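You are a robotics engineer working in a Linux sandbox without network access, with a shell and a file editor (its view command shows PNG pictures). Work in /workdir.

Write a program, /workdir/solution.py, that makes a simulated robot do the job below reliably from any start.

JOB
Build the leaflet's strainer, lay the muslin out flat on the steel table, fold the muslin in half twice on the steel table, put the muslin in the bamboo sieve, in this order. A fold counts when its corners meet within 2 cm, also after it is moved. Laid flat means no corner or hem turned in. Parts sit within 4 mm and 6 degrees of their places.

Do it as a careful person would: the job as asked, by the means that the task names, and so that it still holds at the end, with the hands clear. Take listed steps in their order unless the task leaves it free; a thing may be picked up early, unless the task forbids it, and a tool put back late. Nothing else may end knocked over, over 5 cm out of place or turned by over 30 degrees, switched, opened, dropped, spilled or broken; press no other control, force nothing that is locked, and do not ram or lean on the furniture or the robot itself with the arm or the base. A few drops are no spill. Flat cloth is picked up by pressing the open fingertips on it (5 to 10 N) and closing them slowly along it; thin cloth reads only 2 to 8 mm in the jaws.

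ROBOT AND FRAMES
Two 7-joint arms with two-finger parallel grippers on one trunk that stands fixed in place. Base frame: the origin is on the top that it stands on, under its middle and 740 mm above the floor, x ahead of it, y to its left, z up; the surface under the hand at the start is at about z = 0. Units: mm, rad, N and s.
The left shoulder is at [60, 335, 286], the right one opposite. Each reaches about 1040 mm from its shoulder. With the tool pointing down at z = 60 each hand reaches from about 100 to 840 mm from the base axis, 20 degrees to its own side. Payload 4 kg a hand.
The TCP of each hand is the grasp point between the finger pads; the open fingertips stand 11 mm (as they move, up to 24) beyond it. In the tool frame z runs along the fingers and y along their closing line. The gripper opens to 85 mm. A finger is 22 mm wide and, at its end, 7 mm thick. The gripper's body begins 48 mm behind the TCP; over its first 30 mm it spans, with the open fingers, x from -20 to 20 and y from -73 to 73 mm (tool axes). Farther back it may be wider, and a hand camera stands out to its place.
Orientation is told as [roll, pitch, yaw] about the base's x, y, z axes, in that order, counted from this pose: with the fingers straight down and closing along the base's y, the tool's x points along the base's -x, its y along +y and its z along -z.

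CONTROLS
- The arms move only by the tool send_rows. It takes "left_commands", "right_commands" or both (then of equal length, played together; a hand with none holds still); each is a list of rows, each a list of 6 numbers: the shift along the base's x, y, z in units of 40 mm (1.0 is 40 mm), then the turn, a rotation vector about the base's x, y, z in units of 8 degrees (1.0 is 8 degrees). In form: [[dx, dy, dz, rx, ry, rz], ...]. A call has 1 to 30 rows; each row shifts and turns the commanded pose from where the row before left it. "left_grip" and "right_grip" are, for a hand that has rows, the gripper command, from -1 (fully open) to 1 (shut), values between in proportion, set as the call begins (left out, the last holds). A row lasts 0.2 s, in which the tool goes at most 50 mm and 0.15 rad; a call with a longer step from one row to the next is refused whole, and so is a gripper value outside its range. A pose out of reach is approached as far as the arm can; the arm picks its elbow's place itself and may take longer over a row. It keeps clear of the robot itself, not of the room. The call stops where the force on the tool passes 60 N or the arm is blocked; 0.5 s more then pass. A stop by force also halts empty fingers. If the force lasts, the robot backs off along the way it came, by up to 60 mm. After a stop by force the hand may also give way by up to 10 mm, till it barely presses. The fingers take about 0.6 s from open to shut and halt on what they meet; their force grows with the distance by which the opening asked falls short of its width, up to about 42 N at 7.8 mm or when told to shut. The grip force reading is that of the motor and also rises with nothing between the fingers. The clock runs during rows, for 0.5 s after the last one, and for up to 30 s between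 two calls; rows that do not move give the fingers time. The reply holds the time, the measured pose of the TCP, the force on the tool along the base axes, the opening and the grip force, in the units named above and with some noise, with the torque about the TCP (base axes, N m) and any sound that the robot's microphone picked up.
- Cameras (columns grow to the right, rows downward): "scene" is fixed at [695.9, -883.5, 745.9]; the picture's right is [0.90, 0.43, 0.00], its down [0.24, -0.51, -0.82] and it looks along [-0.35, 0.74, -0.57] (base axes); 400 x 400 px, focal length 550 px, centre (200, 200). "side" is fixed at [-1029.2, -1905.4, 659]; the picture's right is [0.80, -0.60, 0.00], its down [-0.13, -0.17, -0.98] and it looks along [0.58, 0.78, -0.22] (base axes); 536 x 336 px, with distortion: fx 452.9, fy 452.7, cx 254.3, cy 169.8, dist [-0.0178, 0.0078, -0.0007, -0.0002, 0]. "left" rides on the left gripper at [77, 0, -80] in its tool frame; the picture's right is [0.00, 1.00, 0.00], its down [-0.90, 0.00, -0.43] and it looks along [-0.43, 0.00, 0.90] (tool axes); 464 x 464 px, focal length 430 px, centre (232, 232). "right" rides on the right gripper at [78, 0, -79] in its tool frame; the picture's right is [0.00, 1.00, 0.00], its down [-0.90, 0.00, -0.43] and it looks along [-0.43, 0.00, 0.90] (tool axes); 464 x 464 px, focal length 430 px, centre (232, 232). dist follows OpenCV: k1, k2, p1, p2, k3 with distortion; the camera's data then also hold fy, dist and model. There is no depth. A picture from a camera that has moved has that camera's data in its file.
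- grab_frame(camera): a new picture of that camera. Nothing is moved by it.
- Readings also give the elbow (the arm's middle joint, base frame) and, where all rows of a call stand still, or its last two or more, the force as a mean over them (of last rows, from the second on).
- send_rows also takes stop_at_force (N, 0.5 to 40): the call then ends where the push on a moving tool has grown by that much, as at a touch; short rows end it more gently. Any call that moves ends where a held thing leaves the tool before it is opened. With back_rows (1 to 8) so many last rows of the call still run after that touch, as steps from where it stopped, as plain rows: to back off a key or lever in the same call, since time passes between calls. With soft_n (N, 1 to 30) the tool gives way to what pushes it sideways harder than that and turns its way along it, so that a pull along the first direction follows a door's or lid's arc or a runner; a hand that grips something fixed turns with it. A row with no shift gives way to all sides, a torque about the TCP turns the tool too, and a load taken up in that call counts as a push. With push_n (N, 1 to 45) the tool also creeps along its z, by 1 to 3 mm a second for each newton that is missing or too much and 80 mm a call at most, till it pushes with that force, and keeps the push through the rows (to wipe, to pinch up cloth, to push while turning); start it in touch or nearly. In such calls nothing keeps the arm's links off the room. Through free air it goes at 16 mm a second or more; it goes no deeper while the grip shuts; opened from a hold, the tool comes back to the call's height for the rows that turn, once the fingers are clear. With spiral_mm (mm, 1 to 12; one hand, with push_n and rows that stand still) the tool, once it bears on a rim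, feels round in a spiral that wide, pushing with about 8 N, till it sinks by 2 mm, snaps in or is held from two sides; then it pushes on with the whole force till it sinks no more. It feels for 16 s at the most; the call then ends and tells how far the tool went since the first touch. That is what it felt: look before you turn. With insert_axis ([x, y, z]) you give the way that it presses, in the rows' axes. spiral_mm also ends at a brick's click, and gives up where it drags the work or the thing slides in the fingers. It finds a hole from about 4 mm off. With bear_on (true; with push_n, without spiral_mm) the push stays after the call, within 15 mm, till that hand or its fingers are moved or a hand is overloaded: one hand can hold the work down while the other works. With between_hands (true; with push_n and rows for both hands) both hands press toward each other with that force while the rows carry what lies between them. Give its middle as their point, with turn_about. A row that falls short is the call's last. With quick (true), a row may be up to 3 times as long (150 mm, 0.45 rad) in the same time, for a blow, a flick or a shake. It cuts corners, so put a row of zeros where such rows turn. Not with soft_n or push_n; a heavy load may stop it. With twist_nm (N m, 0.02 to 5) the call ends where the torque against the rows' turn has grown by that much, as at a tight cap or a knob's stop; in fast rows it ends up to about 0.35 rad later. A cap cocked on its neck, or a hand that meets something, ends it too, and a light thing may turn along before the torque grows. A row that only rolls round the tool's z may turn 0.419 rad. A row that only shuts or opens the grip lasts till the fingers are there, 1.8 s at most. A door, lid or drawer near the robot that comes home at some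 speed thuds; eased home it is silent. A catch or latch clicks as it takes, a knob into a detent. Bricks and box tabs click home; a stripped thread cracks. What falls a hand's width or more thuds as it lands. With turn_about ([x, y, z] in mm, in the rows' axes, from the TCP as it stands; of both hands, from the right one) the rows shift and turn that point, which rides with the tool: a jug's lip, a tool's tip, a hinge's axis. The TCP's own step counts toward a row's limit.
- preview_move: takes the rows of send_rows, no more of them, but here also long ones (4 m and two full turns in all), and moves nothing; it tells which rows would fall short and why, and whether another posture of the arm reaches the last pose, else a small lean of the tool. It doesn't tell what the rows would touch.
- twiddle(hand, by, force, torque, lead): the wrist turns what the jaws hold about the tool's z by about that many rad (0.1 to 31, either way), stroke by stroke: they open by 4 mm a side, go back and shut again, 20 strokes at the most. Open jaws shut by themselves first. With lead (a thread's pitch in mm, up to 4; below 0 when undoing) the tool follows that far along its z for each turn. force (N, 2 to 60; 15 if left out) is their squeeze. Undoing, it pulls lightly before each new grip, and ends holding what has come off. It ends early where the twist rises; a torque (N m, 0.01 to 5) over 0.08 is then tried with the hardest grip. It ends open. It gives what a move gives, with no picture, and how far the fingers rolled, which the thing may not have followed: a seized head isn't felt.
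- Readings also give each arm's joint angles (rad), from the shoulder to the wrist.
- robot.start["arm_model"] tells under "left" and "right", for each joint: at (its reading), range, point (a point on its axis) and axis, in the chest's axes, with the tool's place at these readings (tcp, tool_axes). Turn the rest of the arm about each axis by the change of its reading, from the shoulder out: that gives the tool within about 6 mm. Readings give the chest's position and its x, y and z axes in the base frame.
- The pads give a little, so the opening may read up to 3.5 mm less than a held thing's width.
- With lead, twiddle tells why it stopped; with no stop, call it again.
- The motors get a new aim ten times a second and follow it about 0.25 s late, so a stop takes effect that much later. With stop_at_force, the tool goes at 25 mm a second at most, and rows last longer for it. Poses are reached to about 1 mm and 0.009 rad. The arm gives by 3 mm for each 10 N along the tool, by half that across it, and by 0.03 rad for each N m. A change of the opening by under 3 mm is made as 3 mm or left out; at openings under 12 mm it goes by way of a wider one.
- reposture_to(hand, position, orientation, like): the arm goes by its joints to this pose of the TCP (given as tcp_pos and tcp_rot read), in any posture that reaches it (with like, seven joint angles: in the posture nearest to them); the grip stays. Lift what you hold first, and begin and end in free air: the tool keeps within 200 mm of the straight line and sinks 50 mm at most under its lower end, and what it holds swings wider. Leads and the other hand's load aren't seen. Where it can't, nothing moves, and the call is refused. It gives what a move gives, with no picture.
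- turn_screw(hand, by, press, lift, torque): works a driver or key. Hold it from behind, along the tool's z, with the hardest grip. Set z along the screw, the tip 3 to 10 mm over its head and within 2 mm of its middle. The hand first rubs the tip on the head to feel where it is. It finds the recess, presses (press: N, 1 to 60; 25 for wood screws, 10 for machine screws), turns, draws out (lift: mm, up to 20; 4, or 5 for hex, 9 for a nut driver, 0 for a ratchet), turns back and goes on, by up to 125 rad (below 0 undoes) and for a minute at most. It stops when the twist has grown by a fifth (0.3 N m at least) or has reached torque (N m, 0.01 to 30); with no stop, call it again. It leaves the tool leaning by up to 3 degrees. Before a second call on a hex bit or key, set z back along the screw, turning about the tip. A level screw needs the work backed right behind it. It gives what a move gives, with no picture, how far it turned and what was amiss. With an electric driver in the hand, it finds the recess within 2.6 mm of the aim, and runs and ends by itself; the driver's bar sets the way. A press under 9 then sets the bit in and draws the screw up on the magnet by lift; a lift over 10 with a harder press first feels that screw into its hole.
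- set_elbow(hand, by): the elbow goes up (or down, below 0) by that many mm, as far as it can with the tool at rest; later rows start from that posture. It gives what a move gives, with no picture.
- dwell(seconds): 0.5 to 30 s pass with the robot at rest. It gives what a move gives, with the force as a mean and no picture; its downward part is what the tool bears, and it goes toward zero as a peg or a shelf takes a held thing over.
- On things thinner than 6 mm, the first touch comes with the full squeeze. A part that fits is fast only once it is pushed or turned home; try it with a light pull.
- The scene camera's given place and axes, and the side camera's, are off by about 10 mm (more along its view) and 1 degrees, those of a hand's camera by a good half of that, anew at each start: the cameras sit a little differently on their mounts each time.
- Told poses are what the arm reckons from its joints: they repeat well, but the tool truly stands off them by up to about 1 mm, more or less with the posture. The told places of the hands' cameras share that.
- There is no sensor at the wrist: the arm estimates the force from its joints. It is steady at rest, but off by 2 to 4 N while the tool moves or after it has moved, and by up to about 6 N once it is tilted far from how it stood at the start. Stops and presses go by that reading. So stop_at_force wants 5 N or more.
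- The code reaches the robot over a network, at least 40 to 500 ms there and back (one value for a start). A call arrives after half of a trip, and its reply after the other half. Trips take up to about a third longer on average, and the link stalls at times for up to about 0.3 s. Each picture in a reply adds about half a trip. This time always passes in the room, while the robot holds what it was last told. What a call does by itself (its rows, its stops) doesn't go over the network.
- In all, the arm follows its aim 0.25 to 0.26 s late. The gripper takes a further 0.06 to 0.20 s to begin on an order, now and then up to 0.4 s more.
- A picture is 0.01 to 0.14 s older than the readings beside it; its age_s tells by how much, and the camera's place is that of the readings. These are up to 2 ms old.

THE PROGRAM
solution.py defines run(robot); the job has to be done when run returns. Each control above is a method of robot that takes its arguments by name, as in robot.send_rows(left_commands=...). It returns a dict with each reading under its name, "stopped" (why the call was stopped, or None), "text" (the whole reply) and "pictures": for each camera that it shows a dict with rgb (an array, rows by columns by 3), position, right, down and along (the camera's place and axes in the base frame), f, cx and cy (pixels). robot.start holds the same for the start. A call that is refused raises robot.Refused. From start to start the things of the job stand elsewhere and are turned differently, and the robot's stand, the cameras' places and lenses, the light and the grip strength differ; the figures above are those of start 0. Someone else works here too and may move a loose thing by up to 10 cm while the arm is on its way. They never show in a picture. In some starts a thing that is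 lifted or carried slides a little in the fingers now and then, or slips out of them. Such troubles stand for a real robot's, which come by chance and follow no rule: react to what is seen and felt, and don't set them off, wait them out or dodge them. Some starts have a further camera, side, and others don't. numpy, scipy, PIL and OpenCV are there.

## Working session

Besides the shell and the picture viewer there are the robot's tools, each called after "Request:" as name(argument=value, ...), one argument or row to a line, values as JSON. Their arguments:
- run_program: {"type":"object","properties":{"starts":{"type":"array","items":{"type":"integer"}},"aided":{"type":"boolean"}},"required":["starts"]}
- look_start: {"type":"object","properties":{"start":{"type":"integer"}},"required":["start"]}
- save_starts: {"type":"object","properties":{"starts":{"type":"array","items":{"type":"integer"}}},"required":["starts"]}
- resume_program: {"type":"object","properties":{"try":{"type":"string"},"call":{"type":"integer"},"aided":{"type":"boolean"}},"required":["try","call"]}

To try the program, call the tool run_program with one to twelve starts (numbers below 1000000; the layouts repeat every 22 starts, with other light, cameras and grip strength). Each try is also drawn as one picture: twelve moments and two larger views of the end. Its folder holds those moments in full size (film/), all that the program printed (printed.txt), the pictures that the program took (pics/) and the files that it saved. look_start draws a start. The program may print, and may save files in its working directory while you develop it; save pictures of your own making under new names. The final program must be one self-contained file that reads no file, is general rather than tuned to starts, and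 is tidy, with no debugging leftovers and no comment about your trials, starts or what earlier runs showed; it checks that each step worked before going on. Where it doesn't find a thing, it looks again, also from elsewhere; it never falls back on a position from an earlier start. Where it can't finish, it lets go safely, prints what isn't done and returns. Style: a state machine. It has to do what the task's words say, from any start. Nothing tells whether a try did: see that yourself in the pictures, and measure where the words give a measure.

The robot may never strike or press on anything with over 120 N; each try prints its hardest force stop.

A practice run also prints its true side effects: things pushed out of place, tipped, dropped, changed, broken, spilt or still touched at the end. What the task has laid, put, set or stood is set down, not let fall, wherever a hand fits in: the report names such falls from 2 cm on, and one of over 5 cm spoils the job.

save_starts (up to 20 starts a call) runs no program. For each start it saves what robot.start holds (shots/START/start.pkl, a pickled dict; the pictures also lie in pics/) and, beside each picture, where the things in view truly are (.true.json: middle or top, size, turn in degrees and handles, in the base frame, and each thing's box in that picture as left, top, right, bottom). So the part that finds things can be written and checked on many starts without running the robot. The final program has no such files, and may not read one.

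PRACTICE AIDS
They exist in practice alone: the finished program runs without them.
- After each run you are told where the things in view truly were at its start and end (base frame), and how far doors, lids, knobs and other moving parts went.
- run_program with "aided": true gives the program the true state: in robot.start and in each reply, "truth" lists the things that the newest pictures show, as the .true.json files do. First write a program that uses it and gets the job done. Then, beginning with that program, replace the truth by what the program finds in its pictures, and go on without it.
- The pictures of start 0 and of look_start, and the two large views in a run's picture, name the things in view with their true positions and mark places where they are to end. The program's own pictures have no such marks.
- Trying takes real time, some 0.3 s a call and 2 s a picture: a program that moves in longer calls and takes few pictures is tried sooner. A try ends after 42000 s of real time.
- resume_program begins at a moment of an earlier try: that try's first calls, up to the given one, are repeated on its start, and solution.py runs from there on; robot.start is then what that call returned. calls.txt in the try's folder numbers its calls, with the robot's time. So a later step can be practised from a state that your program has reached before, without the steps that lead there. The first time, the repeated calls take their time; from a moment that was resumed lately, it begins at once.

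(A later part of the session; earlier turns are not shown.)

```bash
cd /workdir; cat src/40_motion.py; cat src/shim.py; cat tools/mk.sh; cat tmp/r_full.py
```

```text
# ---------------------------------------------------------------- room and reach

SHOULDER = {hand: np.array([60.0, 335.0 * SIDE[hand], 286.0]) for hand in HANDS}
UPPER_ARM, FOREARM, HAND_LENGTH = 421, 314, 310
WIDE_OPEN, PINCH_OPENING = 85, 36
FINGERTIPS = 24   # how far the shut fingertips stand beyond the grasp point
PARKED = {"left": pose(400, 420, 320, 150), "right": pose(400, -440, 320, 210)}


def holding(tip):
    """The hand's pose in which its fingertips have this pose, with their lowest edge at its height."""
    edge = np.abs(axes_of(tip)[2, :2]) @ [11, 8]
    return pose(*to_base(tip, [0, 0, FINGERTIPS]) + [0, 0, edge], *tip[3:])


def fingertips(p):
    return to_base(p, [0, 0, -FINGERTIPS])[:2]


def hand_balls(p, opening):
    """Balls (x, y, z, radius) that fill a hand, its camera and its wrist."""
    finger = opening / 2
    balls = [(-78, 0, 100, 20), (45, 0, 105, 24), (0, 0, 125, 40), (0, 0, 175, 38), (0, 0, 225, 38),
             (0, 0, 275, 48), (0, 0, 310, 55)]
    for side in (-1, 1):
        balls += [(-55, 28 * side, 155, 26), (0, 48 * side, 72, 22), (0, (finger + 18) * side, 32, 17),
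                  (0, (finger + 2) * side, -6, 10)]
    balls = np.array(balls, float)
    return np.column_stack([to_base(p, balls[:, :3]), balls[:, 3]])


def gap(balls, others):
    return (length(balls[:, None, :3] - others[:, :3]) - balls[:, None, 3] - others[:, 3]).min()


def wrist_of(hand, p):
    """Where the wrist is, from the shoulder."""
    return to_base(p, [0, 0, HAND_LENGTH]) - SHOULDER[hand]


def unwound(hand, p):
    """The pose with its yaw counted within the one turn that the wrist can make."""
    bearing = heading(wrist_of(hand, p))
    return pose(*p[:3], bearing + (p[3] - bearing) % 360, *p[4:])


def forearm_to(wrist):
    """The forearm's direction, with the elbow up."""
    reach = length(wrist)
    bend = np.clip((FOREARM ** 2 + reach ** 2 - UPPER_ARM ** 2) / (2 * FOREARM * reach), -1, 1)
    slope = np.arcsin(wrist[2] / reach) - np.arccos(bend)
    return np.append(unit(wrist[:2]) * np.cos(slope), np.sin(slope))


def arm_balls(hand, p, opening):
    """Balls that fill an arm and its hand."""
    wrist = wrist_of(hand, p)
    elbow = wrist - FOREARM * forearm_to(wrist)
    points = np.vstack([between(wrist, elbow, 4), between(elbow, 0.5 * elbow, 2)])
    return np.vstack([hand_balls(p, opening), np.column_stack([points + SHOULDER[hand], np.full(len(points), 55)])])


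def strain(hand, p):
    """0 where the arm takes this pose with ease, 1 or more at its limits."""
    wrist = wrist_of(hand, p)
    reach, out = length(wrist), length(wrist[:2])
    kink = np.degrees(np.arccos(np.clip(-forearm_to(wrist) @ axes_of(p)[:, 2], -1, 1)))
    twist = abs(p[3] - heading(wrist) - 180)
    return max(0.0, (300 - reach) / 45, (reach - 680) / 42, (270 - out) / 110, (kink - 95) / 20,
               (twist - 140) / 30, (abs(heading(wrist)) - 80) / 30)


class Room:
    """What the hands have to keep clear of."""

    POSTS = ((0, 0, 62, 120), (0, 0, 35, 800), (60, 330, 50, 340), (60, -330, 50, 340))  # x, y, radius, height

    def __init__(self):
        self.wall, self.right_edge, self.left_edge = np.inf, -np.inf, np.inf
        self.things = []

    def distances(self, points, ignore=()):
        """From each point to the nearest obstacle other than the table top."""
        nearest = self.wall - points[:, 0]
        for x, y, radius, height in self.POSTS:
            nearest = np.minimum(nearest, np.maximum(length(points[:, :2] - [x, y]) - radius, points[:, 2] - height))
        for thing in self.things:
            if thing not in ignore:
                local = to_local(thing.pose, points)
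                for low, high in np.transpose(thing.shape.boxes, (0, 2, 1)):
                    beyond = np.maximum(low - local, local - high)
                    nearest = np.minimum(nearest, length(np.maximum(beyond, 0)) + np.minimum(beyond.max(axis=1), 0))
        return nearest

    def solids(self):
        """The corners of everything that may block a view."""
        ring = direction(np.arange(0, 360, 30)).T
        posts = [np.vstack([at_height([x, y] + radius * ring, z) for z in (0, min(height, 340))])
                 for x, y, radius, height in self.POSTS]
        return posts + [thing.solids(4)[0] if thing.shape is LEAFLET else np.vstack(thing.solids(4)) for thing in self.things]

    def clearance(self, balls, ignore=()):
        return (self.distances(balls[:, :3], ignore) - balls[:, 3]).min()


def awkwardness(room, poses, ignore=()):
    """Near 0 where the hands take these poses with ease and in the clear, over 1 at the limit."""
    cost, bodies = 0.0, []
    for hand, p in poses.items():
        balls = arm_balls(hand, p, PINCH_OPENING)
        radii = balls[:, 3]
        free = np.minimum(room.distances(balls[:, :3], ignore), np.where(radii > 10, balls[:, 2], np.inf)) - radii
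        cost += strain(hand, p) ** 4 + 7 * max(0, 1 - (free / np.clip(1.3 * radii - 5, 12, 32)).min()) ** 2
        bodies.append(balls)
    if len(poses) > 1:
        crossed = (poses["right"] - poses["left"])[1]
        cost += (max(0, 35 - gap(*bodies)) / 18) ** 2 + (max(0, crossed) / 200) ** 2
    return cost


def find_way(start, goal, clear, moving):
    """Waypoints for a pair of hands: straight, else over the top, else where branches from both ends meet."""
    if clear(start, goal):
        return [goal]
    trees = [[start]], [[goal]]
    for rise in (0, 70, 150):
        up, over = start.copy(), goal.copy()
        up[:, 2] = over[:, 2] = np.maximum(start, goal)[:, 2] + rise * moving[:, 0]
        if clear(start, up) and clear(goal, over):
            if clear(up, over):
                return [up, over, goal]
            trees[0].append([start, up])
            trees[1].append([goal, over])
    chance = np.random.default_rng(0)
    for k in range(2500):
        near, far = trees[k % 2], trees[1 - k % 2]
        branch = near[int(len(near) * chance.random() ** 2)]
        stride = chance.normal(size=(2, 6)) * pose(70, 70, 60, 25) * chance.random()
        node = branch[-1] + chance.random((2, 6)) ** 3 * (far[0][0] - branch[-1]) + moving * stride
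        if clear(branch[-1], node):
            near.append(branch + [node])
            other = min(far, key=lambda other: length(other[-1] - node).sum() * (1 + chance.random()))
            if clear(node, other[-1]):
                way, kept = (near[-1] + other[::-1])[::1 - 2 * (k % 2)], [0]
                while kept[-1] < len(way) - 1:
                    reached = (j for j in range(len(way) - 1, kept[-1] + 1, -1) if clear(way[kept[-1]], way[j]))
                    kept.append(next(reached, kept[-1] + 1))
                return [way[j] for j in kept[1:]]
    return None


def eye_pose(target, distance, yaw, tilt=0.0):
    """The hand's pose in which its camera looks at the target, so far tilted from straight down."""
    p = pose(yaw=yaw, pitch=25.5 - tilt)
    p[:3] = to_base(pose(*target, yaw, -tilt), [0, 0, distance]) - axes_of(p) @ [-77, 0, 80]
    return p


# ---------------------------------------------------------------- the arms

class Slipped(Setback):
    """What a hand held has left it."""


class Arms:
    def __init__(self, robot, room):
        self.robot, self.room = robot, room
        self.readings = robot.start
        self.mounts = {hand: pose() for hand in HANDS}
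        self.casts = {}
        self.last_yaw = {hand: 180.0 for hand in HANDS}

    def pose(self, hand):
        roll, pitch, yaw = np.degrees(self.readings[hand + "_tcp_rot"])
        yaw = self.last_yaw[hand] + wrap(yaw - self.last_yaw[hand])
        return pose(*self.readings[hand + "_tcp_pos"], yaw, pitch, roll)

    def opening(self, hand):
        return self.readings[hand + "_gripper_width"]

    def force(self, hand):
        return np.array(self.readings[hand + "_contact_force"], float)

    def balls(self, hand):
        return hand_balls(self.pose(hand), self.opening(hand))

    def play(self, paths, grips=None, despite_slips=False, **options):
        """Takes the hands through their poses, one a row. Tells whether a touch ended it early."""
        options.update({hand + "_grip": 1 - 2 * opening / WIDE_OPEN for hand, opening in (grips or {}).items()})
        done, aims = 0, {hand: self.pose(hand) for hand in paths}
        while done < max(map(len, paths.values())):
            commands = {}
            for hand, path in paths.items():
                poses = np.vstack([aims[hand], path[done:done + 30]])
                turns = Rotation.from_matrix([axes_of(b) @ axes_of(a).T for a, b in zip(poses, poses[1:])])
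                rows = np.hstack([np.diff(poses[:, :3], axis=0) / 40, turns.as_rotvec(degrees=True) / 8])
                commands[hand + "_commands"], aims[hand] = rows.tolist(), poses[-1]
            self.readings = self.robot.send_rows(**commands, **options)
            stopped = self.readings["stopped"]
            row = re.search(r"stopped in row (\d+)", self.readings["text"])
            done += int(row[1]) if row else 30
            self.last_yaw.update({hand: path[:done][-1][YAW] for hand, path in paths.items()})
            if stopped and "left the tool" in stopped:
                if not despite_slips:
                    raise Slipped(stopped)
                aims = {hand: self.pose(hand) for hand in paths}
            elif stopped:
                if not options.keys() & {"stop_at_force", "spiral_mm"}:
                    raise Setback(stopped)
                return True
        return False

    def move(self, routes, step=45.0, grips=None, rest=1, **options):
        """Moves each hand in straight lines through its pose or poses, `step` mm a row."""
        routes = {hand: np.vstack([self.pose(hand), route]) for hand, route in routes.items()}
        paths = {hand: [] for hand in routes}
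        for k in range(1, max(map(len, routes.values()))):
            legs = {hand: route[[min(k - 1, len(route) - 1), min(k, len(route) - 1)]] for hand, route in routes.items()}
            count = max(max(length((b - a)[:3]) / step, length((b - a)[3:]) / 7.5) for a, b in legs.values())
            for hand, (a, b) in legs.items():
                paths[hand].extend(between(a, b, int(count) + 1))
        return self.play({hand: path + path[-1:] * rest for hand, path in paths.items()}, grips, **options)

    def shift(self, hands, by, **options):
        return self.move({hand: self.pose(hand) + pose(*by) for hand in hands}, **options)

    def grip(self, hands, opening, **options):
        self.shift(hands, (0, 0, 0), grips={hand: opening for hand in hands}, **{"rest": 0, **options})

    def route(self, goals, opening=None, load=None, ignore=()):
        """For each of these hands, the poses by which it gets to its goal in the clear, with the balls of its load."""
        start = np.array([self.pose(hand) for hand in HANDS])
        goal = np.array([goals.get(hand, p) for hand, p in zip(HANDS, start)])

        def trouble(pair):
            bodies, values = [], []
            for hand, p in zip(HANDS, pair):
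                balls = arm_balls(hand, p, opening if hand in goals and opening else self.opening(hand))
                if hand in goals and load is not None:
                    balls = np.vstack([balls, np.column_stack([to_base(p, load[:, :3]), load[:, 3]])])
                if hand in goals:
                    values += [15 - self.room.clearance(balls, ignore), 70 - (balls[:, 2] - balls[:, 3]).min(),
                               30 * (strain(hand, p) - 0.9)]
                bodies.append(balls)
            return np.array(values + [20 - gap(*bodies)])

        limits = np.maximum(np.maximum(trouble(start), trouble(goal)), 0) + 2

        def clear(a, b):
            pairs = between(a, b, int(length(b - a).max() / 20) + 1)
            return all((trouble(pair) < limits).all() for pair in itertools.chain(pairs[::-5], pairs))

        way = find_way(start, goal, clear, np.array([[hand in goals] for hand in HANDS]))
        if way is None:
            raise Setback("there is no clear way for the hands")
        return {hand: [pair[HANDS.index(hand)] for pair in way] for hand in goals}

    def travel(self, goals, opening=None):
        """Takes empty hands through free air, and straightens an arm whose elbow has drifted on the way."""
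        grips = None if opening is None else {hand: opening for hand in goals}
        self.move(self.route(goals, opening), grips=grips, rest=2)
        for hand, goal in goals.items():
            awry = abs(self.readings[hand + "_joint angles"][2]) > 0.9 or length(self.pose(hand) - goal) > 8
            balls = self.balls(hand)
            if awry and goal[2] > 200 and min(self.room.clearance(balls), gap(balls, self.balls(OTHER[hand]))) > 90:
                with suppress(self.robot.Refused):
                    self.reposture(hand, goal)
        self.check_arrival(goals)

    def check_arrival(self, goals):
        for hand, goal in goals.items():
            if length(self.pose(hand) - goal) > 8:
                raise Setback(f"the {hand} hand fell short of its place")

    def reposture(self, hand, p):
        """Goes to a pose in free air, with the elbow up and the wrist unwound."""
        bearing = heading(wrist_of(hand, p))
        like = [-SIDE[hand] * np.radians(bearing), 0.2, 0, 1.6, 0, 1.3, -SIDE[hand] * np.radians(p[3] - bearing - 180)]
        self.readings = self.robot.reposture_to(hand=hand, position=p[:3].tolist(), like=[float(v) for v in like],
                                                orientation=np.radians(wrap(p[:2:-1])).tolist())
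        self.last_yaw[hand] = p[3]

    def park(self, *hands):
        away = {hand: PARKED[hand] for hand in hands if length(self.pose(hand) - PARKED[hand]) > 8}
        if away:
            self.travel(away)

    def drag(self, hand, p, by):
        """Presses the shut fingertips on what lies under them in this pose, and slides it over the table."""
        self.park(OTHER[hand])
        self.travel({hand: p + pose(z=70)}, 0)
        self.move({hand: p + pose(z=4)}, step=10, stop_at_force=9)
        self.shift([hand], (0, 0, 0), rest=4, push_n=7)
        self.shift([hand], (*by, 0), step=10, push_n=7)
        self.shift([hand], (0, 0, 70), step=25)

    def settle(self):
        """Sets down whatever the hands hold, and lifts them clear."""
        holders = [hand for hand in HANDS if 0.4 < self.opening(hand) < 22]
        if holders:
            self.shift(holders, (0, 0, 28 - min(self.pose(hand)[2] for hand in holders)), step=10,
                       stop_at_force=9, despite_slips=True)
            self.grip(holders, PINCH_OPENING, rest=1)
        low = [hand for hand in HANDS if self.pose(hand)[2] < 200]
        if low:
            self.shift(low, (0, 0, 70), step=25)

    def viewpoint(self, hand, target, distance, yaws=range(0, 360, 30), tilts=(0, 12, 25)):
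        """The easiest pose for looking at the target, from nearer if need be. The first of the tilts is preferred."""
        def cost(p):
            balls = hand_balls(p, WIDE_OPEN)
            tight = max(0, 30 - self.room.clearance(balls), 50 - gap(balls, self.balls(OTHER[hand])))
            return (3 * strain(hand, p) ** 2 + tight / 10 + abs(p[3] - self.pose(hand)[3]) / 400
                    + abs(p[4] - poses[0][4]) / 60)

        for nearer in range(0, 121, 30):
            poses = [unwound(hand, eye_pose(target, distance - nearer, yaw, tilt)) for tilt in tilts for yaw in yaws]
            best = min(poses, key=cost)
            if strain(hand, best) < 0.85:
                break
        return best

    def look(self, hand):
        picture = self.robot.grab_frame(camera=hand)["pictures"][hand]
        view = View(picture, hand, self.mounts[hand], self.casts.get(hand))
        for box in finger_boxes(self.opening(hand)):
            view.hide(to_base(self.pose(hand), box_corners(box)))
        for *centre, radius in self.balls(OTHER[hand]):
            view.hide(centre + box_corners([(-radius, radius)] * 3) @ view.told_axes.T)
        return view

    def look_from(self, viewpoints):
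        self.travel(viewpoints, WIDE_OPEN)
        return [self.look(hand) for hand in viewpoints]

    def look_at(self, hand, *where, **how):
        return self.look_from({hand: self.viewpoint(hand, *where, **how)})[0]

# ---- practice shim
import re, pickle, time, builtins, traceback, sys
np.set_printoptions(precision=1,suppress=True,linewidth=250)
_f=open('log.txt','w'); _T0=time.time()
class Spy:
    n=0; t=0; truth={}
    def __init__(s,r):
        s.r=r; s.Refused=r.Refused; s.start=r.start
        if 'left_tcp_pos' not in s.start: s.start=r.dwell(seconds=0.5)
        s.last=s.start
    def __getattr__(s,name):
        def call(**k):
            r=getattr(s.r,name)(**k); Spy.n+=1
            if r.get('truth'): Spy.truth=r['truth']
            if name=='grab_frame':
                fr=sys._getframe(1).f_locals.get('self')
                pickle.dump(dict(r,arms={a:b for a,b in s.last.items() if a!='pictures'},mounts=getattr(fr,'mounts',None),casts=getattr(fr,'casts',{})),open(f'p{Spy.n:03d}.pkl','wb'))
            elif 'left_tcp_pos' in r:
                s.last=r; Spy.t=r['t']
                extra=[l for l in r['text'].split('\n') if not l.startswith(('left_','right_','t:','chest','left joints','right joints')) and 'as much as was asked' not in l]
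                if extra or name!='send_rows': note('   !',name,str(extra)[:260])
            return r
        return call
def note(*a): builtins.print(f'[{Spy.n} t{Spy.t:.0f} r{time.time()-_T0:.0f}]',*[round(float(x),2) if isinstance(x,(float,np.floating)) else re.sub(r'(\.\d\d)\d+',r'\1',re.sub(r'np.float\d+|array|\n','',str(x))) for x in a],file=_f,flush=True)
def true(name):
    return [(t['centre'],t['yaw'],t['tilt']) if name!='muslin' else (np.array(t['own_corners'],int).tolist(),t['top_z'],t['lies_open'],sorted(round(float(length(np.subtract(a,b)))) for a,b in itertools.combinations(t['own_corners'],2))) for t in Spy.truth if name in t['name'] and 'centre' in t]
def rel(name,poses,way):
    T=[t['own_corners'] for t in Spy.truth if t['name']=='muslin']
    if not T: return
    C=np.array(T[0]); out=[]
    if name in 'mphs':
        f=[fingertips(poses[h]) for h in HANDS]; m=np.mean(f,axis=0); o=unit(f[0]-f[1]); w=across(o)*np.sign(across(o)@way)
        return note('rel',name,*[f"{i}({(q[:2]-m)@w:.0f},{(q[:2]-m)@o:.0f},{q[2]:.0f})" for i,q in enumerate(C)])
    for h,p in poses.items():
        f=fingertips(p); o=unit(f-fingertips(poses[OTHER[h]]))
        out+=[f"{h[0]}{i}({(q[:2]-f)@way:.0f},{(q[:2]-f)@o:.0f},{q[2]:.0f})" for i,q in enumerate(C) if length(q[:2]-f)<60]
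    note('rel',name,*out)
def snap(arms,name,poses,way):
    if Spy.truth: arms.robot.grab_frame(camera='scene'); note(name,true('muslin')); rel(name[0],poses,way)
def keep(job):
    arms,S,room=job.arms,job.strainer,job.room; note('BUILT')
    pickle.dump(dict(mounts=arms.mounts,casts=arms.casts,leaflet=S.leaflet.pose,pan=S.pan.pose,sieve=S.parts[SIEVE][0].pose,table=(room.wall,room.right_edge,room.left_edge)),open('state.pk','wb'))
V=dict(direct=1,fi=24,ti=50,F=True,on=1)
#!/bin/bash
cd /workdir; cat src/[1-7]*.py src/shim.py "$@" > solution.py; python3 -c "import solution"
def run(robot):
  try:
    k=int(np.sum(robot.start['pictures']['scene']['rgb'][::50,::50]))
    V.update(fi=(24,45)[k%2],ti=(24,45)[k%2],direct=k//2%2,F=k//4%2==0); note('VAR',V)
    job=Job(Spy(robot)); a,f,n=job.states[State.ASSESS]; job.states[State.ASSESS]=(a,f,14); job.run()
  except Exception as e: note(traceback.format_exc()); print('EXC',e)
```

```bash
cd /workdir; cat tmp/rig1.py; cat tools/fs.py; cat tools/rig.py | head -80; ls runs | tail -15
```

```text
RNG=None
def rel(name,poses,way):
    T=[t['own_corners'] for t in Spy.truth if t['name']=='muslin']
    if not T: return
    C=np.array(T[0]); out=[]
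    for h,p in poses.items():
        f=fingertips(p); o=unit(f-fingertips(poses[OTHER[h]])); z=to_base(p,[0,0,-FINGERTIPS])[2] if name=='j' else 0
        out+=[f"{h[0]}{i}({(q[:2]-f)@way:.0f},{(q[:2]-f)@o:.0f},{q[2]-z:.0f})" for i,q in enumerate(C) if length(q[:2]-f)<75]
    note('rel',name,*out)
def film(arms,name,poses,way,pics=True):
    if pics:
        for h in HANDS: arms.look(h)
    else: arms.robot.grab_frame(camera='scene')
    rel(name,poses,way)
def upright(p,shift,z,roll=0):
    return holding(pose(*fingertips(p)+shift,z,p[YAW],p[PITCH],roll*p[ROLL]))
def take_edge(self,course,inward,inset=np.nan):
    arms=self.arms; bite=V['bite']+4*self.folds; opening=bite+9
    self.hover(course[0],opening)
    hems,sides=self.edges(course[0],inward,-EDGE_INSET,inset)
    course[0]=moved(course[0],-inward,np.nan_to_num(hems)+EDGE_INSET-(bite-opening/2))
    rel('b',course[0],inward)
    self.pinch(course[0])
    self.carry(course,1,2,30)
    film(arms,'j',{h:arms.pose(h) for h in HANDS},inward)
    return offset(sides)
def release(self,down,way):
    arms,skim=self.arms,STACKS[self.folds].skim
    if V['rel']==0:
        arms.grip(HANDS,30)
        self.follow([{h:upright(p,14*way,z) for h,p in down.items()} for z in (30,)],15)
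    else:
        arms.grip(HANDS,24)
        path=((10,0),(50,0)) if V['rel']==1 else ((6,0),(12,0),(25,6),(38,1),(50,0))
        self.follow([{h:upright(p,a*way,skim+z) for h,p in down.items()} for a,z in path],6)
        self.follow([{h:upright(p,a*way,30) for h,p in down.items()} for a in (50,14)],20)
    self.misses,self.flaws=0,[]
    film(arms,'u',down,way)
def iron(self,down,way):
    arms,skim=self.arms,STACKS[self.folds].skim
    tips={h:fingertips(p)+V['ahead']*way for h,p in down.items()}; mid=np.mean(list(tips.values()),axis=0); half=length(tips['left']-mid)
    for inner in (20,35,50,65,80,95):
        st=[{h:pose(*mid+unit(tips[h]-mid)*r,0,down[h][YAW]+wrap(heading(way)+90-down[h][YAW],180)) for h in HANDS} for r in (inner,half+42)]
        cost,course=plan_course(self.room,st,1.2,give=(20,40,15),free=(PITCH,))
        if course: break
    else: return note('NOIRON')
    note('iron',inner,cost,[course[0][h][PITCH] for h in HANDS])
    arms.move({h:p+pose(z=30) for h,p in course[0].items()},grips={h:0 for h in HANDS},step=30)
    arms.move({h:p+pose(z=skim) for h,p in course[0].items()},step=15)
    if V['press']:
        arms.shift(HANDS,(0,0,0),rest=2,push_n=4)
        arms.move({h:arms.pose(h)+course[1][h]-course[0][h] for h in HANDS},step=8,push_n=4)
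    else: arms.move({h:p+pose(z=skim) for h,p in course[1].items()},step=8)
    arms.shift(HANDS,(0,0,30),step=15,grips={h:24 for h in HANDS})
    self.follow([{h:upright(p,14*way,30) for h,p in down.items()}],30)
    film(arms,'s',down,way)
def vary(real=False):
    V.update(bite=26 if real else int(RNG.choice([18,26,33])),rel=int(RNG.integers(3)),ahead=int(RNG.choice([8,18])),press=int(RNG.integers(2))); note('VAR',*[f'{k}={V[k]}' for k in ('bite','rel','ahead','press')])
def turn_over(self):
    hems=self.sound_hems()
    if self.is_in_shape() and RNG.random()<.6: hems=sorted(hems,key=lambda h:(h[2]>14,-length((h[0]+h[1])/2-np.mean(self.tried_tips,axis=0))))
    plan=next(filter(None,(self.plan_turning(a,b) for a,b,_ in hems)),None)
    if plan is None:
        if not self.is_in_shape(): return self.spread()
        raise OutOfReach("no hem")
    inward,up,down,middle=plan
    vary(not self.is_in_shape())
    take_edge(self,up,inward)
    self.follow(up[2:],40,despite_slips=True)
    self.follow(down,despite_slips=True)
    self.place,self.lays,self.turned=middle,self.lays+1,True
    self.tried_tips=[fingertips(p) for p in down[-1].values()]
    way=unit(np.mean(self.tried_tips,axis=0)-middle)
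    release(self,down[-1],way); iron(self,down[-1],way); V['n']=V.get('n',0)+1
    self.arms.shift(HANDS,(0,0,50))
def fold(self):
    options,stack=[],self.stack
    for k in (1,3) if self.folds else range(4):
        corners=np.roll(self.outline.corners,-k,axis=0)
        cost,course=self.plan_edge(folding(corners,stack))
        if course and not self.folds:
            cost+=min(5,*(self.plan_edge(folding(np.roll(halved(corners),j,axis=0),STACKS[1]))[0] for j in (1,3)))/2
        options.append((cost,course,corners))
    _,course,corners=min(options,key=lambda o:o[0]); note('FOLD',self.folds,[o[0] for o in options])
    if course is None: raise OutOfReach("corners")
    way,leftward=direction(edge_pose(*corners[:1:-1])[YAW]),unit(fingertips(course[-1]["left"])-fingertips(course[-1]["right"]))
    vary(True)
    held=take_edge(self,course,direction(edge_pose(*corners[:2])[YAW]),END_INSET)
    self.carry(course,2,-2,18)
    aside=offset(self.edges(course[-3],way,60,END_INSET)[1])-held
    course[-3:]=[moved(poses,leftward,[aside]*2) for poses in course[-3:]]
    self.carry(course,-3,-1,18)
    down=moved(course[-1],way,np.nan_to_num(self.edges(course[-1],way,stack.flap)[0]))
    self.follow([down],10,despite_slips=True)
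    self.folds,self.fold_way,self.place=self.folds+1,way,halved(corners).mean(axis=0)
    release(self,down,way); iron(self,down,way); self.arms.shift(HANDS,(0,0,50))
Muslin.turn_over,Muslin.fold=turn_over,fold
STACKS=(Stack((HEM,HEM),34,2,2.5,20),Stack((HEM,152),40,3,4.5,22),Stack((158,155),41,4,8,0))
def assess(self):
    m=self.muslin; m.look()
    if m.folds==2: return State.DONE
    if m.folds: return State.FOLD
    if m.is_in_shape():
        if m.outline.dents.max()>16 and not m.flaws: return State.SMOOTH
        return State.FOLD if V.get('n',0)>=5 else State.TURN_OVER
    return State.TURN_OVER if m.cover>0.5 and m.sound_hems() else State.SPREAD
Job.assess=assess
def run(robot):
  global RNG
  try:
    RNG=np.random.default_rng(int(np.sum(robot.start['pictures']['scene']['rgb'][::50,::50])))
    job=Job(Spy(robot)); a,f,n=job.states[State.ASSESS]; job.states[State.ASSESS]=(a,f,13); job.run()
  except Exception as e: note(traceback.format_exc()); print('EXC',e)
# fold summary of a run
import sys,glob,re
for d in sorted(glob.glob(f'/workdir/runs/{sys.argv[1]}*')):
    L=open(d+'/log.txt').read().split('\n'); print('==',d[-11:]); on=False; s=''
    for l in L:
        n=l[1:].split(' ')[0]; b=l.split('] ',1)[-1]
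        if b.startswith('FLAT'): on=True
        if not on: continue
        b=re.sub(r'\s+',' ',b)
        if b.startswith(('FOLD','STOW')): print(s); s=f'{n} '+b.replace('(','').replace(')','')
        elif b.startswith('rel'): s+=' |'+b[4:]
        elif b.startswith('hems'): s+=' h'+','.join(x[0]+y for x,y in re.findall(r"'(\w+)': \((-?\d+)",b))
        elif b.startswith('stroked'): s+=' =>'+re.findall(r'\[([\d, ]+)\]\)\]',b)[0].replace(' ','') if '[(' in b else ''
        elif b.startswith('stroke'): s+=' s'+('' if 'None' in b[:12] else '!')
        elif b.startswith('UNREA'): s+=' sX'
        elif b.startswith('LOOK'):
            m=re.findall(r'\[([^\[\]]*)\]',b); f=lambda t:','.join('%.0f'%float(x) for x in t.split())
            s+=f'\n      {n} L {b.split()[2]} {f(m[0])} d{f(m[1])} t'+m[-1].replace(' ','')
        elif b.startswith('END'): s+='\n      END '+' '.join(b.split()[1:3])+' '+re.findall(r'\[([^\[\]]*)\]',b)[-1]
        elif b.startswith(('STATE SPREAD','STATE TURN','STATE SHIFT','SETBACK')):
            s+=' '+b.replace('STATE ','')[:30]
            if 'SPREAD' in b: on=False
    print(s)
# one line per trial of the rig
import sys,glob,re
def trials(pre):
  for d in sorted(glob.glob(f'/workdir/runs/{pre}*')):
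    t=None; st=''
    for l in list(open(d+'/log.txt'))+['[0 ] STATE X']:
        b=l.split('] ',1)[-1].strip()
        if b.startswith('STATE'):
            if t: yield t
            t=None; st=b[6]
        elif b.startswith('FOLD'): st='F'+b[5]
        elif b.startswith('VAR'): t=dict(d=d,st=st,var=dict(x.split('=') for x in b.split()[1:]),n={})
        elif t is None: continue
        elif b.startswith('rel '):
            t[b[4]]={(h,int(i)):tuple(map(int,v.split(','))) for h,i,v in re.findall(r'([lr])(\d)\(([^)]*)\)',b)}; t['n'][b[4]]=int(l[1:].split()[0])
        elif b.startswith('pinched'): t['w']=eval(b[8:])
        elif b.startswith('iron'): t['inner']=b.split()[1]
        elif b.startswith('SETBACK'): t['fail']=b[8:40]
if __name__=='__main__':
  rows=[]
  for t in trials(sys.argv[1]):
    if 'b' not in t: continue
    for k in t['b']:
        f=lambda s:'%3d %3d %3d'%t[s][k] if k in t.get(s,{}) else ' '*11
        rows.append(f"{t['st']:2} {' '.join('%2s'%v for v in t['var'].values())} {t['d'][-2:]}:{t['n']['b']}{k[0]}{k[1]} b{f('b')} w{t.get('w',[0,0])[k[0]=='r']:4} j{f('j')} u{f('u')} s{f('s')} {t.get('inner','')} {t.get('fail','')}")
  print('\n'.join(sorted(rows)))
046_start68
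046_start69
046_start70
047_start71
047_start72
047_start73
047_start74
047_start75
047_start76
047_start77
047_start78
047_start79
047_start80
047_start81
047_start82
```

```bash
cd /workdir; cat src/30_outline.py; cat src/10_geometry.py
```

```text
# ---------------------------------------------------------------- the muslin's outline

FINE = Grid((-20, -340), (700, 520), 1.5)


@dataclass
class Tip:
    """A place where the outline comes to a point."""
    place: np.ndarray
    outward: np.ndarray
    angle: float
    index: int


@dataclass
class Outline:
    points: np.ndarray   # 2 mm apart, anticlockwise
    hidden: np.ndarray   # those of them beyond which no camera could see

    @cached_property
    def area(self):
        return cv2.contourArea(self.points)

    @cached_property
    def middle(self):
        moments = cv2.moments(self.points)
        return np.array([moments["m10"], moments["m01"]]) / moments["m00"]

    @cached_property
    def box(self):
        """The corners of the smallest rectangle round it, anticlockwise, with a long side first."""
        corners = cv2.boxPoints(cv2.minAreaRect(self.points)).astype(float)
        corners = corners[np.argsort(heading((corners - corners.mean(axis=0)).T))]
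        return np.roll(corners, -length(np.diff(corners[:3], axis=0)).argmax(), axis=0)

    @cached_property
    def size(self):
        return length(np.diff(self.box[:3], axis=0))

    @cached_property
    def corners(self):
        """Where the lines of its four sides meet, in the order of the box's corners."""
        lines = []
        for a, b in zip(self.box, np.roll(self.box, -1, axis=0)):
            along, inside = (self.points - a) @ (b - a) / length(b - a) ** 2, (self.points - self.middle) @ across(b - a)
            side = self.points[(np.abs(along - 0.5) < 0.38) & (inside < 0)]
            way, point = cv2.fitLine(side, cv2.DIST_HUBER, 0, 0.01, 0.01).reshape(2, 2)
            lines.append(np.cross([*point, 1], [*way, 0]))
        meetings = np.cross(np.roll(lines, 1, axis=0), lines)
        return meetings[:, :2] / meetings[:, 2:]

    @cached_property
    def sides(self):
        return length(np.roll(self.corners, -1, axis=0) - self.corners)

    @cached_property
    def dents(self):
        """How far the outline stays from each of its corners."""
        return length(self.corners[:, None] - self.points).min(axis=1)

    @cached_property
    def tips(self):
        behind, ahead = (unit(sum(np.roll(self.points, way * k, axis=0) - self.points for k in range(8, 22)))
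                         for way in (1, -1))
        angles = (heading(behind.T) - heading(ahead.T)) % 360
        sharpest = np.min([np.roll(angles, k) for k in range(-11, 12)], axis=0)
        return [Tip(self.points[k].astype(float), -unit(behind[k] + ahead[k]), angles[k], k)
                for k in np.flatnonzero((angles == sharpest) & (angles < 155))]

    def stretch(self, first, second):
        """The outline's points from one tip on to another."""
        return np.roll(self.points, -first.index, axis=0)[:(second.index - first.index) % len(self.points) + 1]


def find_cloth(views, room):
    """The outline of what is warm in colour in every view of it and has a sharp edge, unlike the steel's reflections."""
    x, y = FINE.points.transpose(2, 0, 1)
    on_table = (x < room.wall - 10) & (y < room.left_edge - 6)
    maps, proofs = [], 0
    for view in views:
        for solid in room.solids():
            view.hide(solid)
        glare = cv2.GaussianBlur(view.rgb[..., 0], (0, 0), 0.8) > 246
        maps.append(view.from_above(np.maximum(view.warmth, np.where(glare, 0.06, -1)), FINE, 2))
        proofs = proofs + view.from_above(2 - glare, FINE, 2)[0]
    seen = on_table & (proofs > 1.5)
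    warmth = np.min([np.where(clear, warm, 1) for warm, clear in maps], axis=0) * seen
    disc = cv2.getStructuringElement(cv2.MORPH_ELLIPSE, (9, 9))
    smooth = cv2.GaussianBlur(warmth, (0, 0), 1)
    contrast = np.max([cv2.morphologyEx(cv2.GaussianBlur(warm, (0, 0), 1), cv2.MORPH_GRADIENT, disc)
                       * cv2.erode(np.uint8(clear), disc, iterations=2) for warm, clear in maps], axis=0)
    best, core = 3.0, None
    for level in np.arange(0.015, 0.061, 0.005):
        patches = cv2.morphologyEx(np.uint8((smooth > level) & (smooth < 0.13)), cv2.MORPH_OPEN, np.ones((3, 3)))
        for rim in cv2.findContours(patches, cv2.RETR_EXTERNAL, cv2.CHAIN_APPROX_NONE)[0]:
            score = (np.minimum(contrast[rim[:, 0, 1], rim[:, 0, 0]], 0.06) - 0.025).sum()
            if score > best and cv2.contourArea(rim) * FINE.cell ** 2 > 2500:
                best, core = score, cv2.fillPoly(np.zeros_like(patches), [rim], 1)
    if core is None:
        return None
    high, low = cv2.dilate(smooth, disc), cv2.erode(smooth, disc)
    edge = (2 * warmth > high + low) & (high - low > 0.025)
    cloth = (cv2.dilate(core, disc) & edge) | cv2.erode(core, np.ones((3, 3)))
    rim = max(cv2.findContours(cloth, cv2.RETR_EXTERNAL, cv2.CHAIN_APPROX_NONE)[0], key=len)[:, 0]
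    points = gaussian_filter1d(FINE.place(rim), 1.2, axis=0, mode="wrap")
    run = np.cumsum(length(points - np.roll(points, 1, axis=0)))
    points = np.column_stack([np.interp(np.arange(0, run[-1], 2), run, v, period=run[-1]) for v in points.T])
    hidden = sample(cv2.erode(np.uint8(seen), disc), FINE.pixel(points)[None])[0] < 0.5
    return Outline(np.float32(points), points[hidden])


def hem_beyond(view, point, outward, reach):
    """How far beyond the point the outermost sharp edge lies in a close view, or None. The steel's reflections are blurred."""
    steps = np.arange(-reach, reach, 0.3)
    lines = point + steps[:, None] * outward + np.arange(-8.5, 9, 0.5)[:, None, None] * across(outward)
    pixels = view.project(at_height(lines, 2))
    colours = sample(np.sqrt(view.balanced), pixels).reshape(7, 5, -1, 3).mean(axis=1)
    colours += 2 * (colours - colours.mean(axis=2, keepdims=True))
    fine, coarse = (gaussian_filter1d(colours, width, axis=1, order=1) for width in (2, 9))
    visible = cv2.erode(sample(view.clear, pixels), np.ones((1, 15))).reshape(7, 5, -1).min(axis=1) > 0.99
    found = []
    for sharpness in (length(fine) - length(coarse)) * visible:
        peaks, _ = find_peaks(sharpness, height=max(0.15, 0.2 * sharpness.max()))
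        found.extend(steps[peaks[-1:]])
    if len(found) > 3 and np.sort(np.abs(found - np.median(found)))[3] < 3:
        return np.median(found)
    return None


def edge_beyond(view, point, outward, along):
    """The same for a stretch of edge that leads away from the point, or not a number."""
    found = [beyond for step in (10, 25, 40) if (beyond := hem_beyond(view, point + step * along, outward, 21)) is not None]
    return np.median(found) if found else np.nan
"""Builds the strainer, spreads the muslin, folds it twice and lays it in the sieve.

Lengths are in mm and angles in degrees, in the base frame. A pose is an array
[x, y, z, yaw, pitch, roll]; for a thing, x, y, z is the middle of its underside.
"""
import copy
import itertools
import re
from collections import Counter
from contextlib import suppress
from dataclasses import dataclass, field
from enum import Enum
from functools import cached_property
from typing import Callable

import cv2
import numpy as np
from scipy.ndimage import gaussian_filter1d
from scipy.optimize import least_squares
from scipy.signal import find_peaks
from scipy.spatial.transform import Rotation

HANDS = ("left", "right")
OTHER = {"left": "right", "right": "left"}
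SIDE = {"left": 1, "right": -1}
YAW, PITCH, ROLL = 3, 4, 5


class Setback(Exception):
    """A step did not work, but may be tried again."""


# ---------------------------------------------------------------- geometry

def pose(x=0.0, y=0.0, z=0.0, yaw=0.0, pitch=0.0, roll=0.0):
    return np.array([x, y, z, yaw, pitch, roll], float)


def axes_of(p):
    """The rotation matrix of a pose."""
    (cy, cp, cr), (sy, sp, sr) = np.cos(np.radians(p[3:])), np.sin(np.radians(p[3:]))
    return np.array([[cy * cp, cy * sp * sr - sy * cr, cy * sp * cr + sy * sr],
                     [sy * cp, sy * sp * sr + cy * cr, sy * sp * cr - cy * sr],
                     [-sp, cp * sr, cp * cr]])


def to_base(p, points):
    return np.asarray(points, float) @ axes_of(p).T + p[:3]


def to_local(p, points):
    return (np.asarray(points, float) - p[:3]) @ axes_of(p)


def pose_from(place, axes, yaw_near):
    roll, pitch, yaw = Rotation.from_matrix(axes).as_euler("xyz", degrees=True)
    return pose(*place, yaw_near + wrap(yaw - yaw_near), pitch, roll)


def placed(frame, local):
    """A pose that is given in this frame, in the base frame."""
    return pose_from(to_base(frame, local[:3]), axes_of(frame) @ axes_of(local), frame[3] + local[3])


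def seen_from(frame, p):
    """A pose that is given in the base frame, in this frame."""
    return pose_from(to_local(frame, p[:3]), axes_of(frame).T @ axes_of(p), p[3] - frame[3])


def wrap(angle, period=360.0):
    return (angle + period / 2) % period - period / 2


def length(v):
    return np.linalg.norm(v, axis=-1)


def unit(v):
    v = np.asarray(v, float)
    return v / (length(v)[..., None] + 1e-9)


def heading(v):
    return np.degrees(np.arctan2(v[1], v[0]))


def direction(angle):
    return np.array([np.cos(np.radians(angle)), np.sin(np.radians(angle))])


def across(v):
    """A vector of the plane, turned a quarter to the left."""
    return np.stack([-v[..., 1], v[..., 0]], axis=-1)


def at_height(points, z):
    points = np.asarray(points, float)[..., :2]
    return np.concatenate([points, np.broadcast_to(z, points.shape[:-1])[..., None]], axis=-1)


def box_corners(box):
    return np.array(list(itertools.product(*box)), float)


def between(a, b, count):
    """So many evenly spaced poses after a, up to b."""
    return a + np.multiply.outer(np.arange(1, count + 1) / count, b - a)
```

```bash
cd /workdir; for d in runs/042*; do echo $d $(grep -m1 BUILT $d/log.txt | cut -d']' -f1) $(grep -m1 'FLAT' $d/log.txt| cut -d']' -f1) $(grep -m1 'STATE STOW' $d/log.txt| cut -d']' -f1) $(tail -1 $d/log.txt| cut -d']' -f1); done; python3 tools/rig.py 047 | grep '^F'
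```

```text
runs/042_start46 [115 t240 r248 [210 t480 r833 [248 t553 r1039 [288 t662 r1300
runs/042_start48 [344 t725 r690
runs/042_start49 [115 t251 r269 [218 t532 r933 [371 t887 r1615 [395 t948 r1793
runs/042_start50 [157 t353 r349 [292 t757 r1277 [526 t1343 r2592 [552 t1418 r2767
runs/042_start51 [117 t257 r273 [175 t421 r649 [211 t478 r837 [238 t550 r1033
runs/042_start52 [159 t372 r365 [274 t714 r1186 [337 t853 r1550 [363 t927 r1737
runs/042_start53 [160 t314 r328 [293 t636 r1072 [601 t1367 r2941
runs/042_start54 [114 t246 r261 [494 t1296 r2607 [530 t1359 r2762 [557 t1435 r2917
runs/042_start55 [114 t247 r269 [222 t531 r981 [266 t630 r1231 [292 t697 r1402
runs/042_start56 [117 t256 r266 [162 t368 r530 [258 t592 r1096 [282 t655 r1293
runs/042_start57 [114 t258 r275 [245 t618 r1169 [292 t726 r1418 [318 t802 r1628
runs/042_start58 [165 t358 r365 [265 t627 r987 [441 t1057 r2100 [478 t1151 r2264
F0 26  0 18  0 71:398l2 b -6  23  11 w 1.5 j            u            s             stopped in row 2 (right hand): t
F0 26  0 18  0 71:398r3 b 16  -2   2 w 0.0 j            u            s             stopped in row 2 (right hand): t
F0 26  0 18  1 72:303l1 b  4   7  18 w 1.9 j  0   1   5 u 25   2   5 s 30  56   1 80 
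F0 26  0 18  1 72:303r2 b  3  26   1 w 1.6 j-13  26   9 u  2  13  32 s 51 -30  21 80 
F0 26  0 18  1 75:304l2 b -8  23  10 w 1.6 j -8  25   3 u 11  25  19 s            65 
F0 26  0 18  1 75:304r3 b  7  22  16 w 2.1 j -6  17   9 u 26  20   3 s            65 
F0 26  0 18  1 82:369l1 b -6  25  11 w 2.1 j  0  20  11 u 20  19  11 s            65 
F0 26  0 18  1 82:369r2 b-11  21  10 w 2.1 j -8  18   9 u 23  18  13 s            65 
F0 26  1  8  0 73:323l0 b  5  24   7 w 2.3 j -8  26  -2 u 22  23   5 s 29 -15   5 65 
F0 26  1  8  0 73:323r1 b -6  18   1 w 2.3 j -5  12 -10 u 19  10   7 s 21  51   7 65 
F0 26  1  8  0 81:403l3 b-14  11   1 w 1.6 j  0  14   1 u 39  18  17 s            65 
F0 26  1  8  0 81:403r2 b -4  25   1 w 1.6 j-10  14   1 u 48  16  19 s 66 -22   7 65 
F0 26  1 18  1 80:278l1 b  2  13  14 w 2.1 j  0  13   6 u 46  13   3 s            65 stopped in row 11 (left hand): t
F0 26  1 18  1 80:278r2 b-10  25   1 w 2.1 j -1  22   3 u 15  29  11 s            65 stopped in row 11 (left hand): t
F0 26  2  8  1 77:284l3 b -2  25  12 w 1.6 j  1  10  27 u 26  20  11 s             
F0 26  2  8  1 77:284r0 b -3  30   5 w 1.6 j -9  27   0 u 29  36  13 s             
F0 26  2  8  1 79:412l3 b -4  28  18 w 2.0 j -1  18  22 u 57  17   2 s            65 
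F0 26  2  8  1 79:412r0 b 10  26   5 w 2.8 j  0  18   8 u 37  24   5 s            65 
F0 26  2 18  0 78:367l1 b -1  11  10 w 1.9 j -1  13  11 u 28  15   1 s            65 
F0 26  2 18  0 78:367r2 b -5  20   9 w 1.9 j  0  20   3 u 20  22   1 s            65 
F1 26  0  8  0 82:402l2 b -7  27   4 w 2.3 j -5  25  21 u 35  19  25 s             
F1 26  0  8  0 82:402l3 b -9  20   6 w 2.3 j  1  11  12 u 23  13  16 s             
F1 26  0  8  1 73:359r1 b  2 -13   7 w 3.0 j  1  -7  21 u 41 -19   5 s             
F1 26  0  8  1 73:359r2 b -9  25   7 w 3.0 j  0  25  -1 u 15  22  21 s             
F1 26  0 18  1 77:309l0 b-14  16  13 w 2.3 j  0  14   7 u 33  15  16 s             
F1 26  0 18  1 77:309l1 b  3   9   3 w 2.3 j  0   5  -4 u 13   4  13 s             
F1 26  1  8  0 79:451r2 b-35 -41  11 w 2.4 j-49 -53   6 u            s             
F1 26  1  8  0 79:451r3 b-23   5   1 w 2.4 j -9   8 -13 u -2  15  19 s             
F1 26  1  8  1 81:436l1 b-10  20  13 w 2.4 j  0  12  13 u 47  12  23 s 56 -15  22 65 
F1 26  1  8  1 81:436l2 b -5  15   7 w 2.4 j  0  12  21 u 61  14  11 s 68 -12  11 65 
F1 26  1 18  0 72:338l1 b  6 -22   1 w 1.6 j -4 -29  16 u  6 -41   5 s            65 
F1 26  1 18  0 80:308l0 b-14   5   8 w 2.8 j  0   2   7 u 32   4   7 s 33   1   9 35 
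F1 26  1 18  0 80:308l1 b 22  24   2 w 2.8 j-10  20 -14 u-47 -19   7 s-47 -19   7 35 
F1 26  2 18  0 75:339l2 b-31  27  28 w 2.1 j-31  17  12 u 23  47   8 s             
F1 26  2 18  0 75:339r1 b-23   5  10 w 2.3 j -1   8   4 u -9   9  32 s             
F1 26  2 18  1 78:400l2 b-10  14   3 w 2.9 j-10  19   7 u 71  19  27 s             
F1 26  2 18  1 78:400l3 b-10  22   8 w 2.9 j-13  18   4 u 32  17  27 s             
```

View /workdir/tmp/v.png

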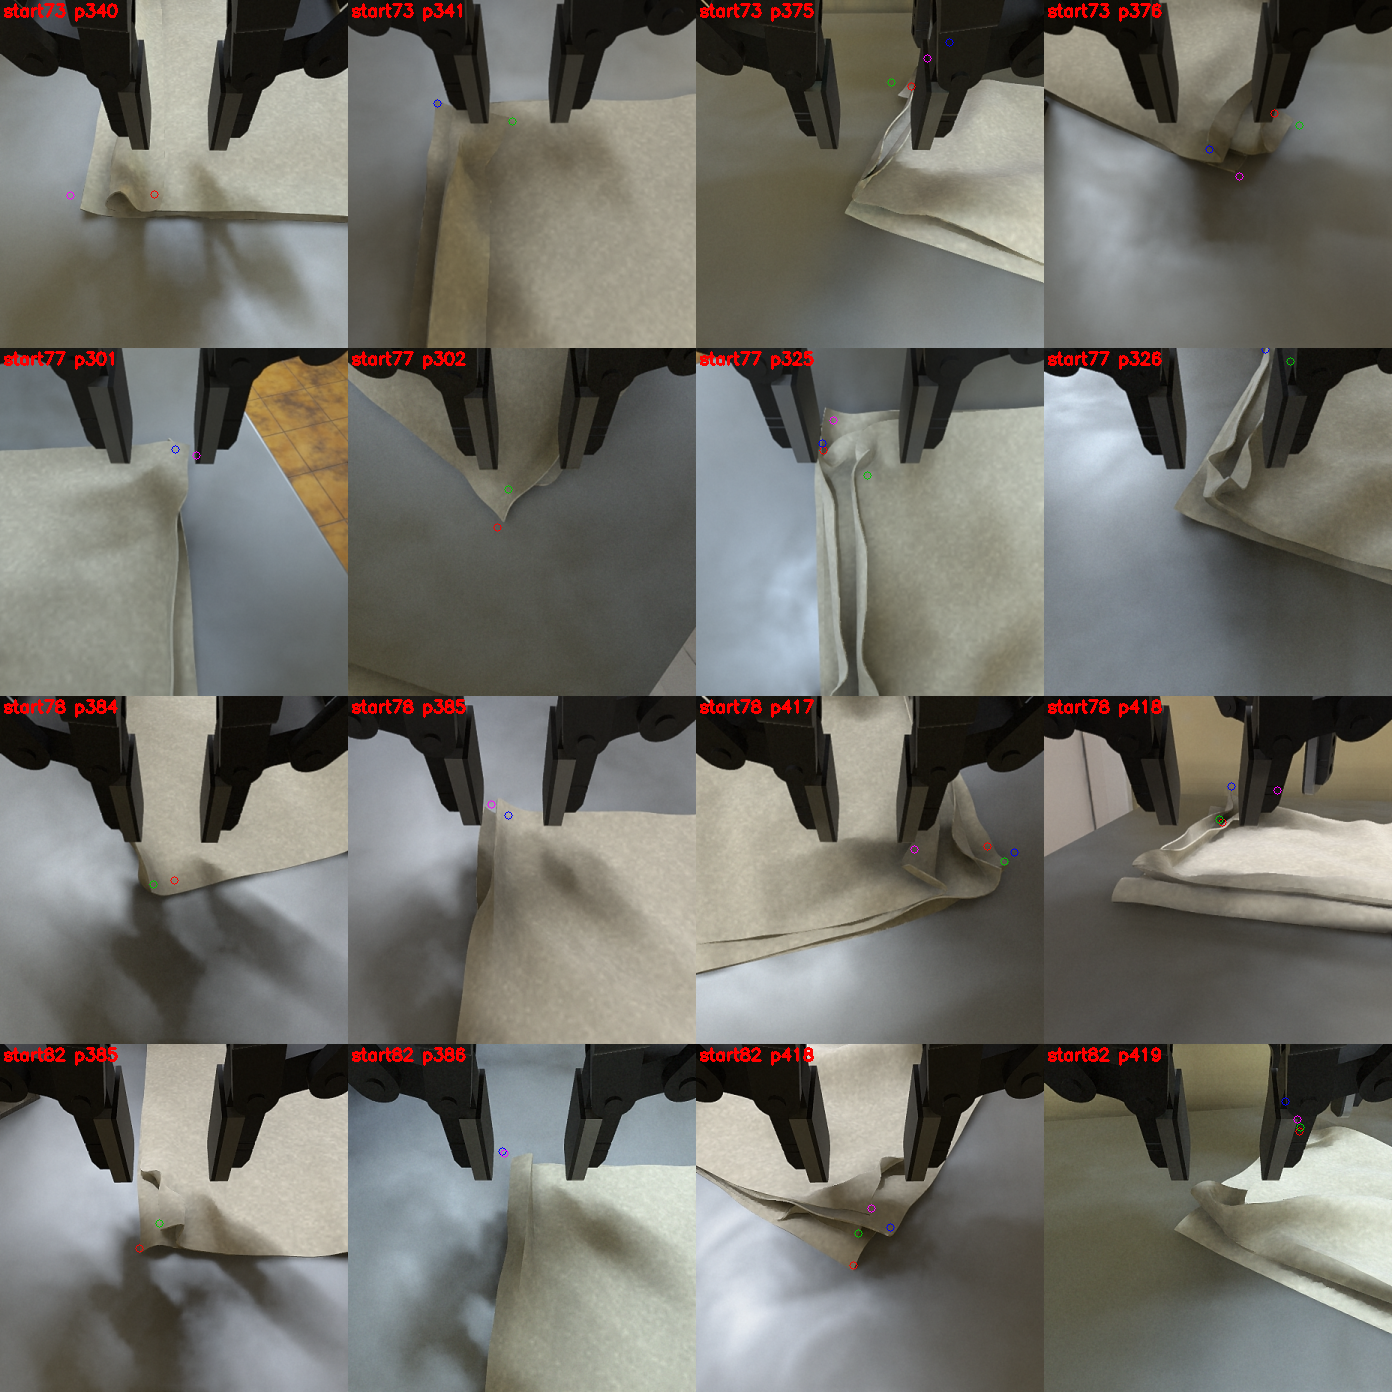

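```bash
cd /workdir; cp -r src tmp/src_047; cat tools/t_rig.py; cat tools/sub.py; ls runs/04[2-7]*/state.pk | wc -l
```

```text
# dry run of solution.py's muslin actions on logged pictures, with arms that just arrive
import sys,os,glob,time,pickle
os.chdir('/workdir/tmp')
src=open('/workdir/tools/lib.py').read().replace("for f in sorted(glob.glob('/workdir/src/[1-8]*.py'))","for f in ['/workdir/solution.py']")
exec(src)
def note(*a): print(*[round(float(x),2) if isinstance(x,(float,np.floating)) else re.sub(r'np.float64|\n','',str(x))[:60] for x in a])
RNG=np.random.default_rng(int(sys.argv[3]) if len(sys.argv)>3 else 0)
d=glob.glob(f'/workdir/runs/{sys.argv[1]}')[0]; room=room_of(d)
class FR:
    def grab_frame(s,**k): pass
class FA(Arms):
    def __init__(s): s.room=room; s.P=dict(PARKED); s.readings={'stopped':None}; s.robot=FR(); s.rows=0
    def pose(s,h): return s.P[h].copy()
    def opening(s,h): return 2
    def force(s,h): return np.zeros(3)
    def play(s,paths,*a,**k): s.P.update({h:p[-1] for h,p in paths.items()}); s.rows+=max(map(len,paths.values()))+4
    def travel(s,goals,opening=None): s.move(s.route(goals,opening))
    def look(s,h): return VS[h=='right']
L=[l for l in open(d+'/log.txt') if ' LOOK ' in l]; files=sorted(glob.glob(d+'/p*.pkl')); M=Muslin(FA(),room)
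for a in sys.argv[2].split(','):
    j,f,act=a.split(':'); l=L[int(j)]; n=int(l[1:].split()[0]); k=int(l.split('LOOK ')[1].split()[0])
    VS=[loadc(x,room) for x in [x for x in files if int(x.split('/p')[-1][:-4])<=n][-k:]]
    M.outline=find_cloth(VS,room); M.place=M.outline.middle; M.folds=int(f); M.misses=1; t=time.time(); M.arms.rows=0
    getattr(M,act)(*[room.things[2]]*(act=='stow')); print('--',act,'cpu',round(time.time()-t),'robot',M.arms.rows//5)
def sub(f,*pairs):
    f='/workdir/src/'+f; s=open(f).read()
    for a,b in pairs:
        assert s.count(a)==1,(f,s.count(a),a)
        s=s.replace(a,b)
    open(f,'w').write(s)
37
```

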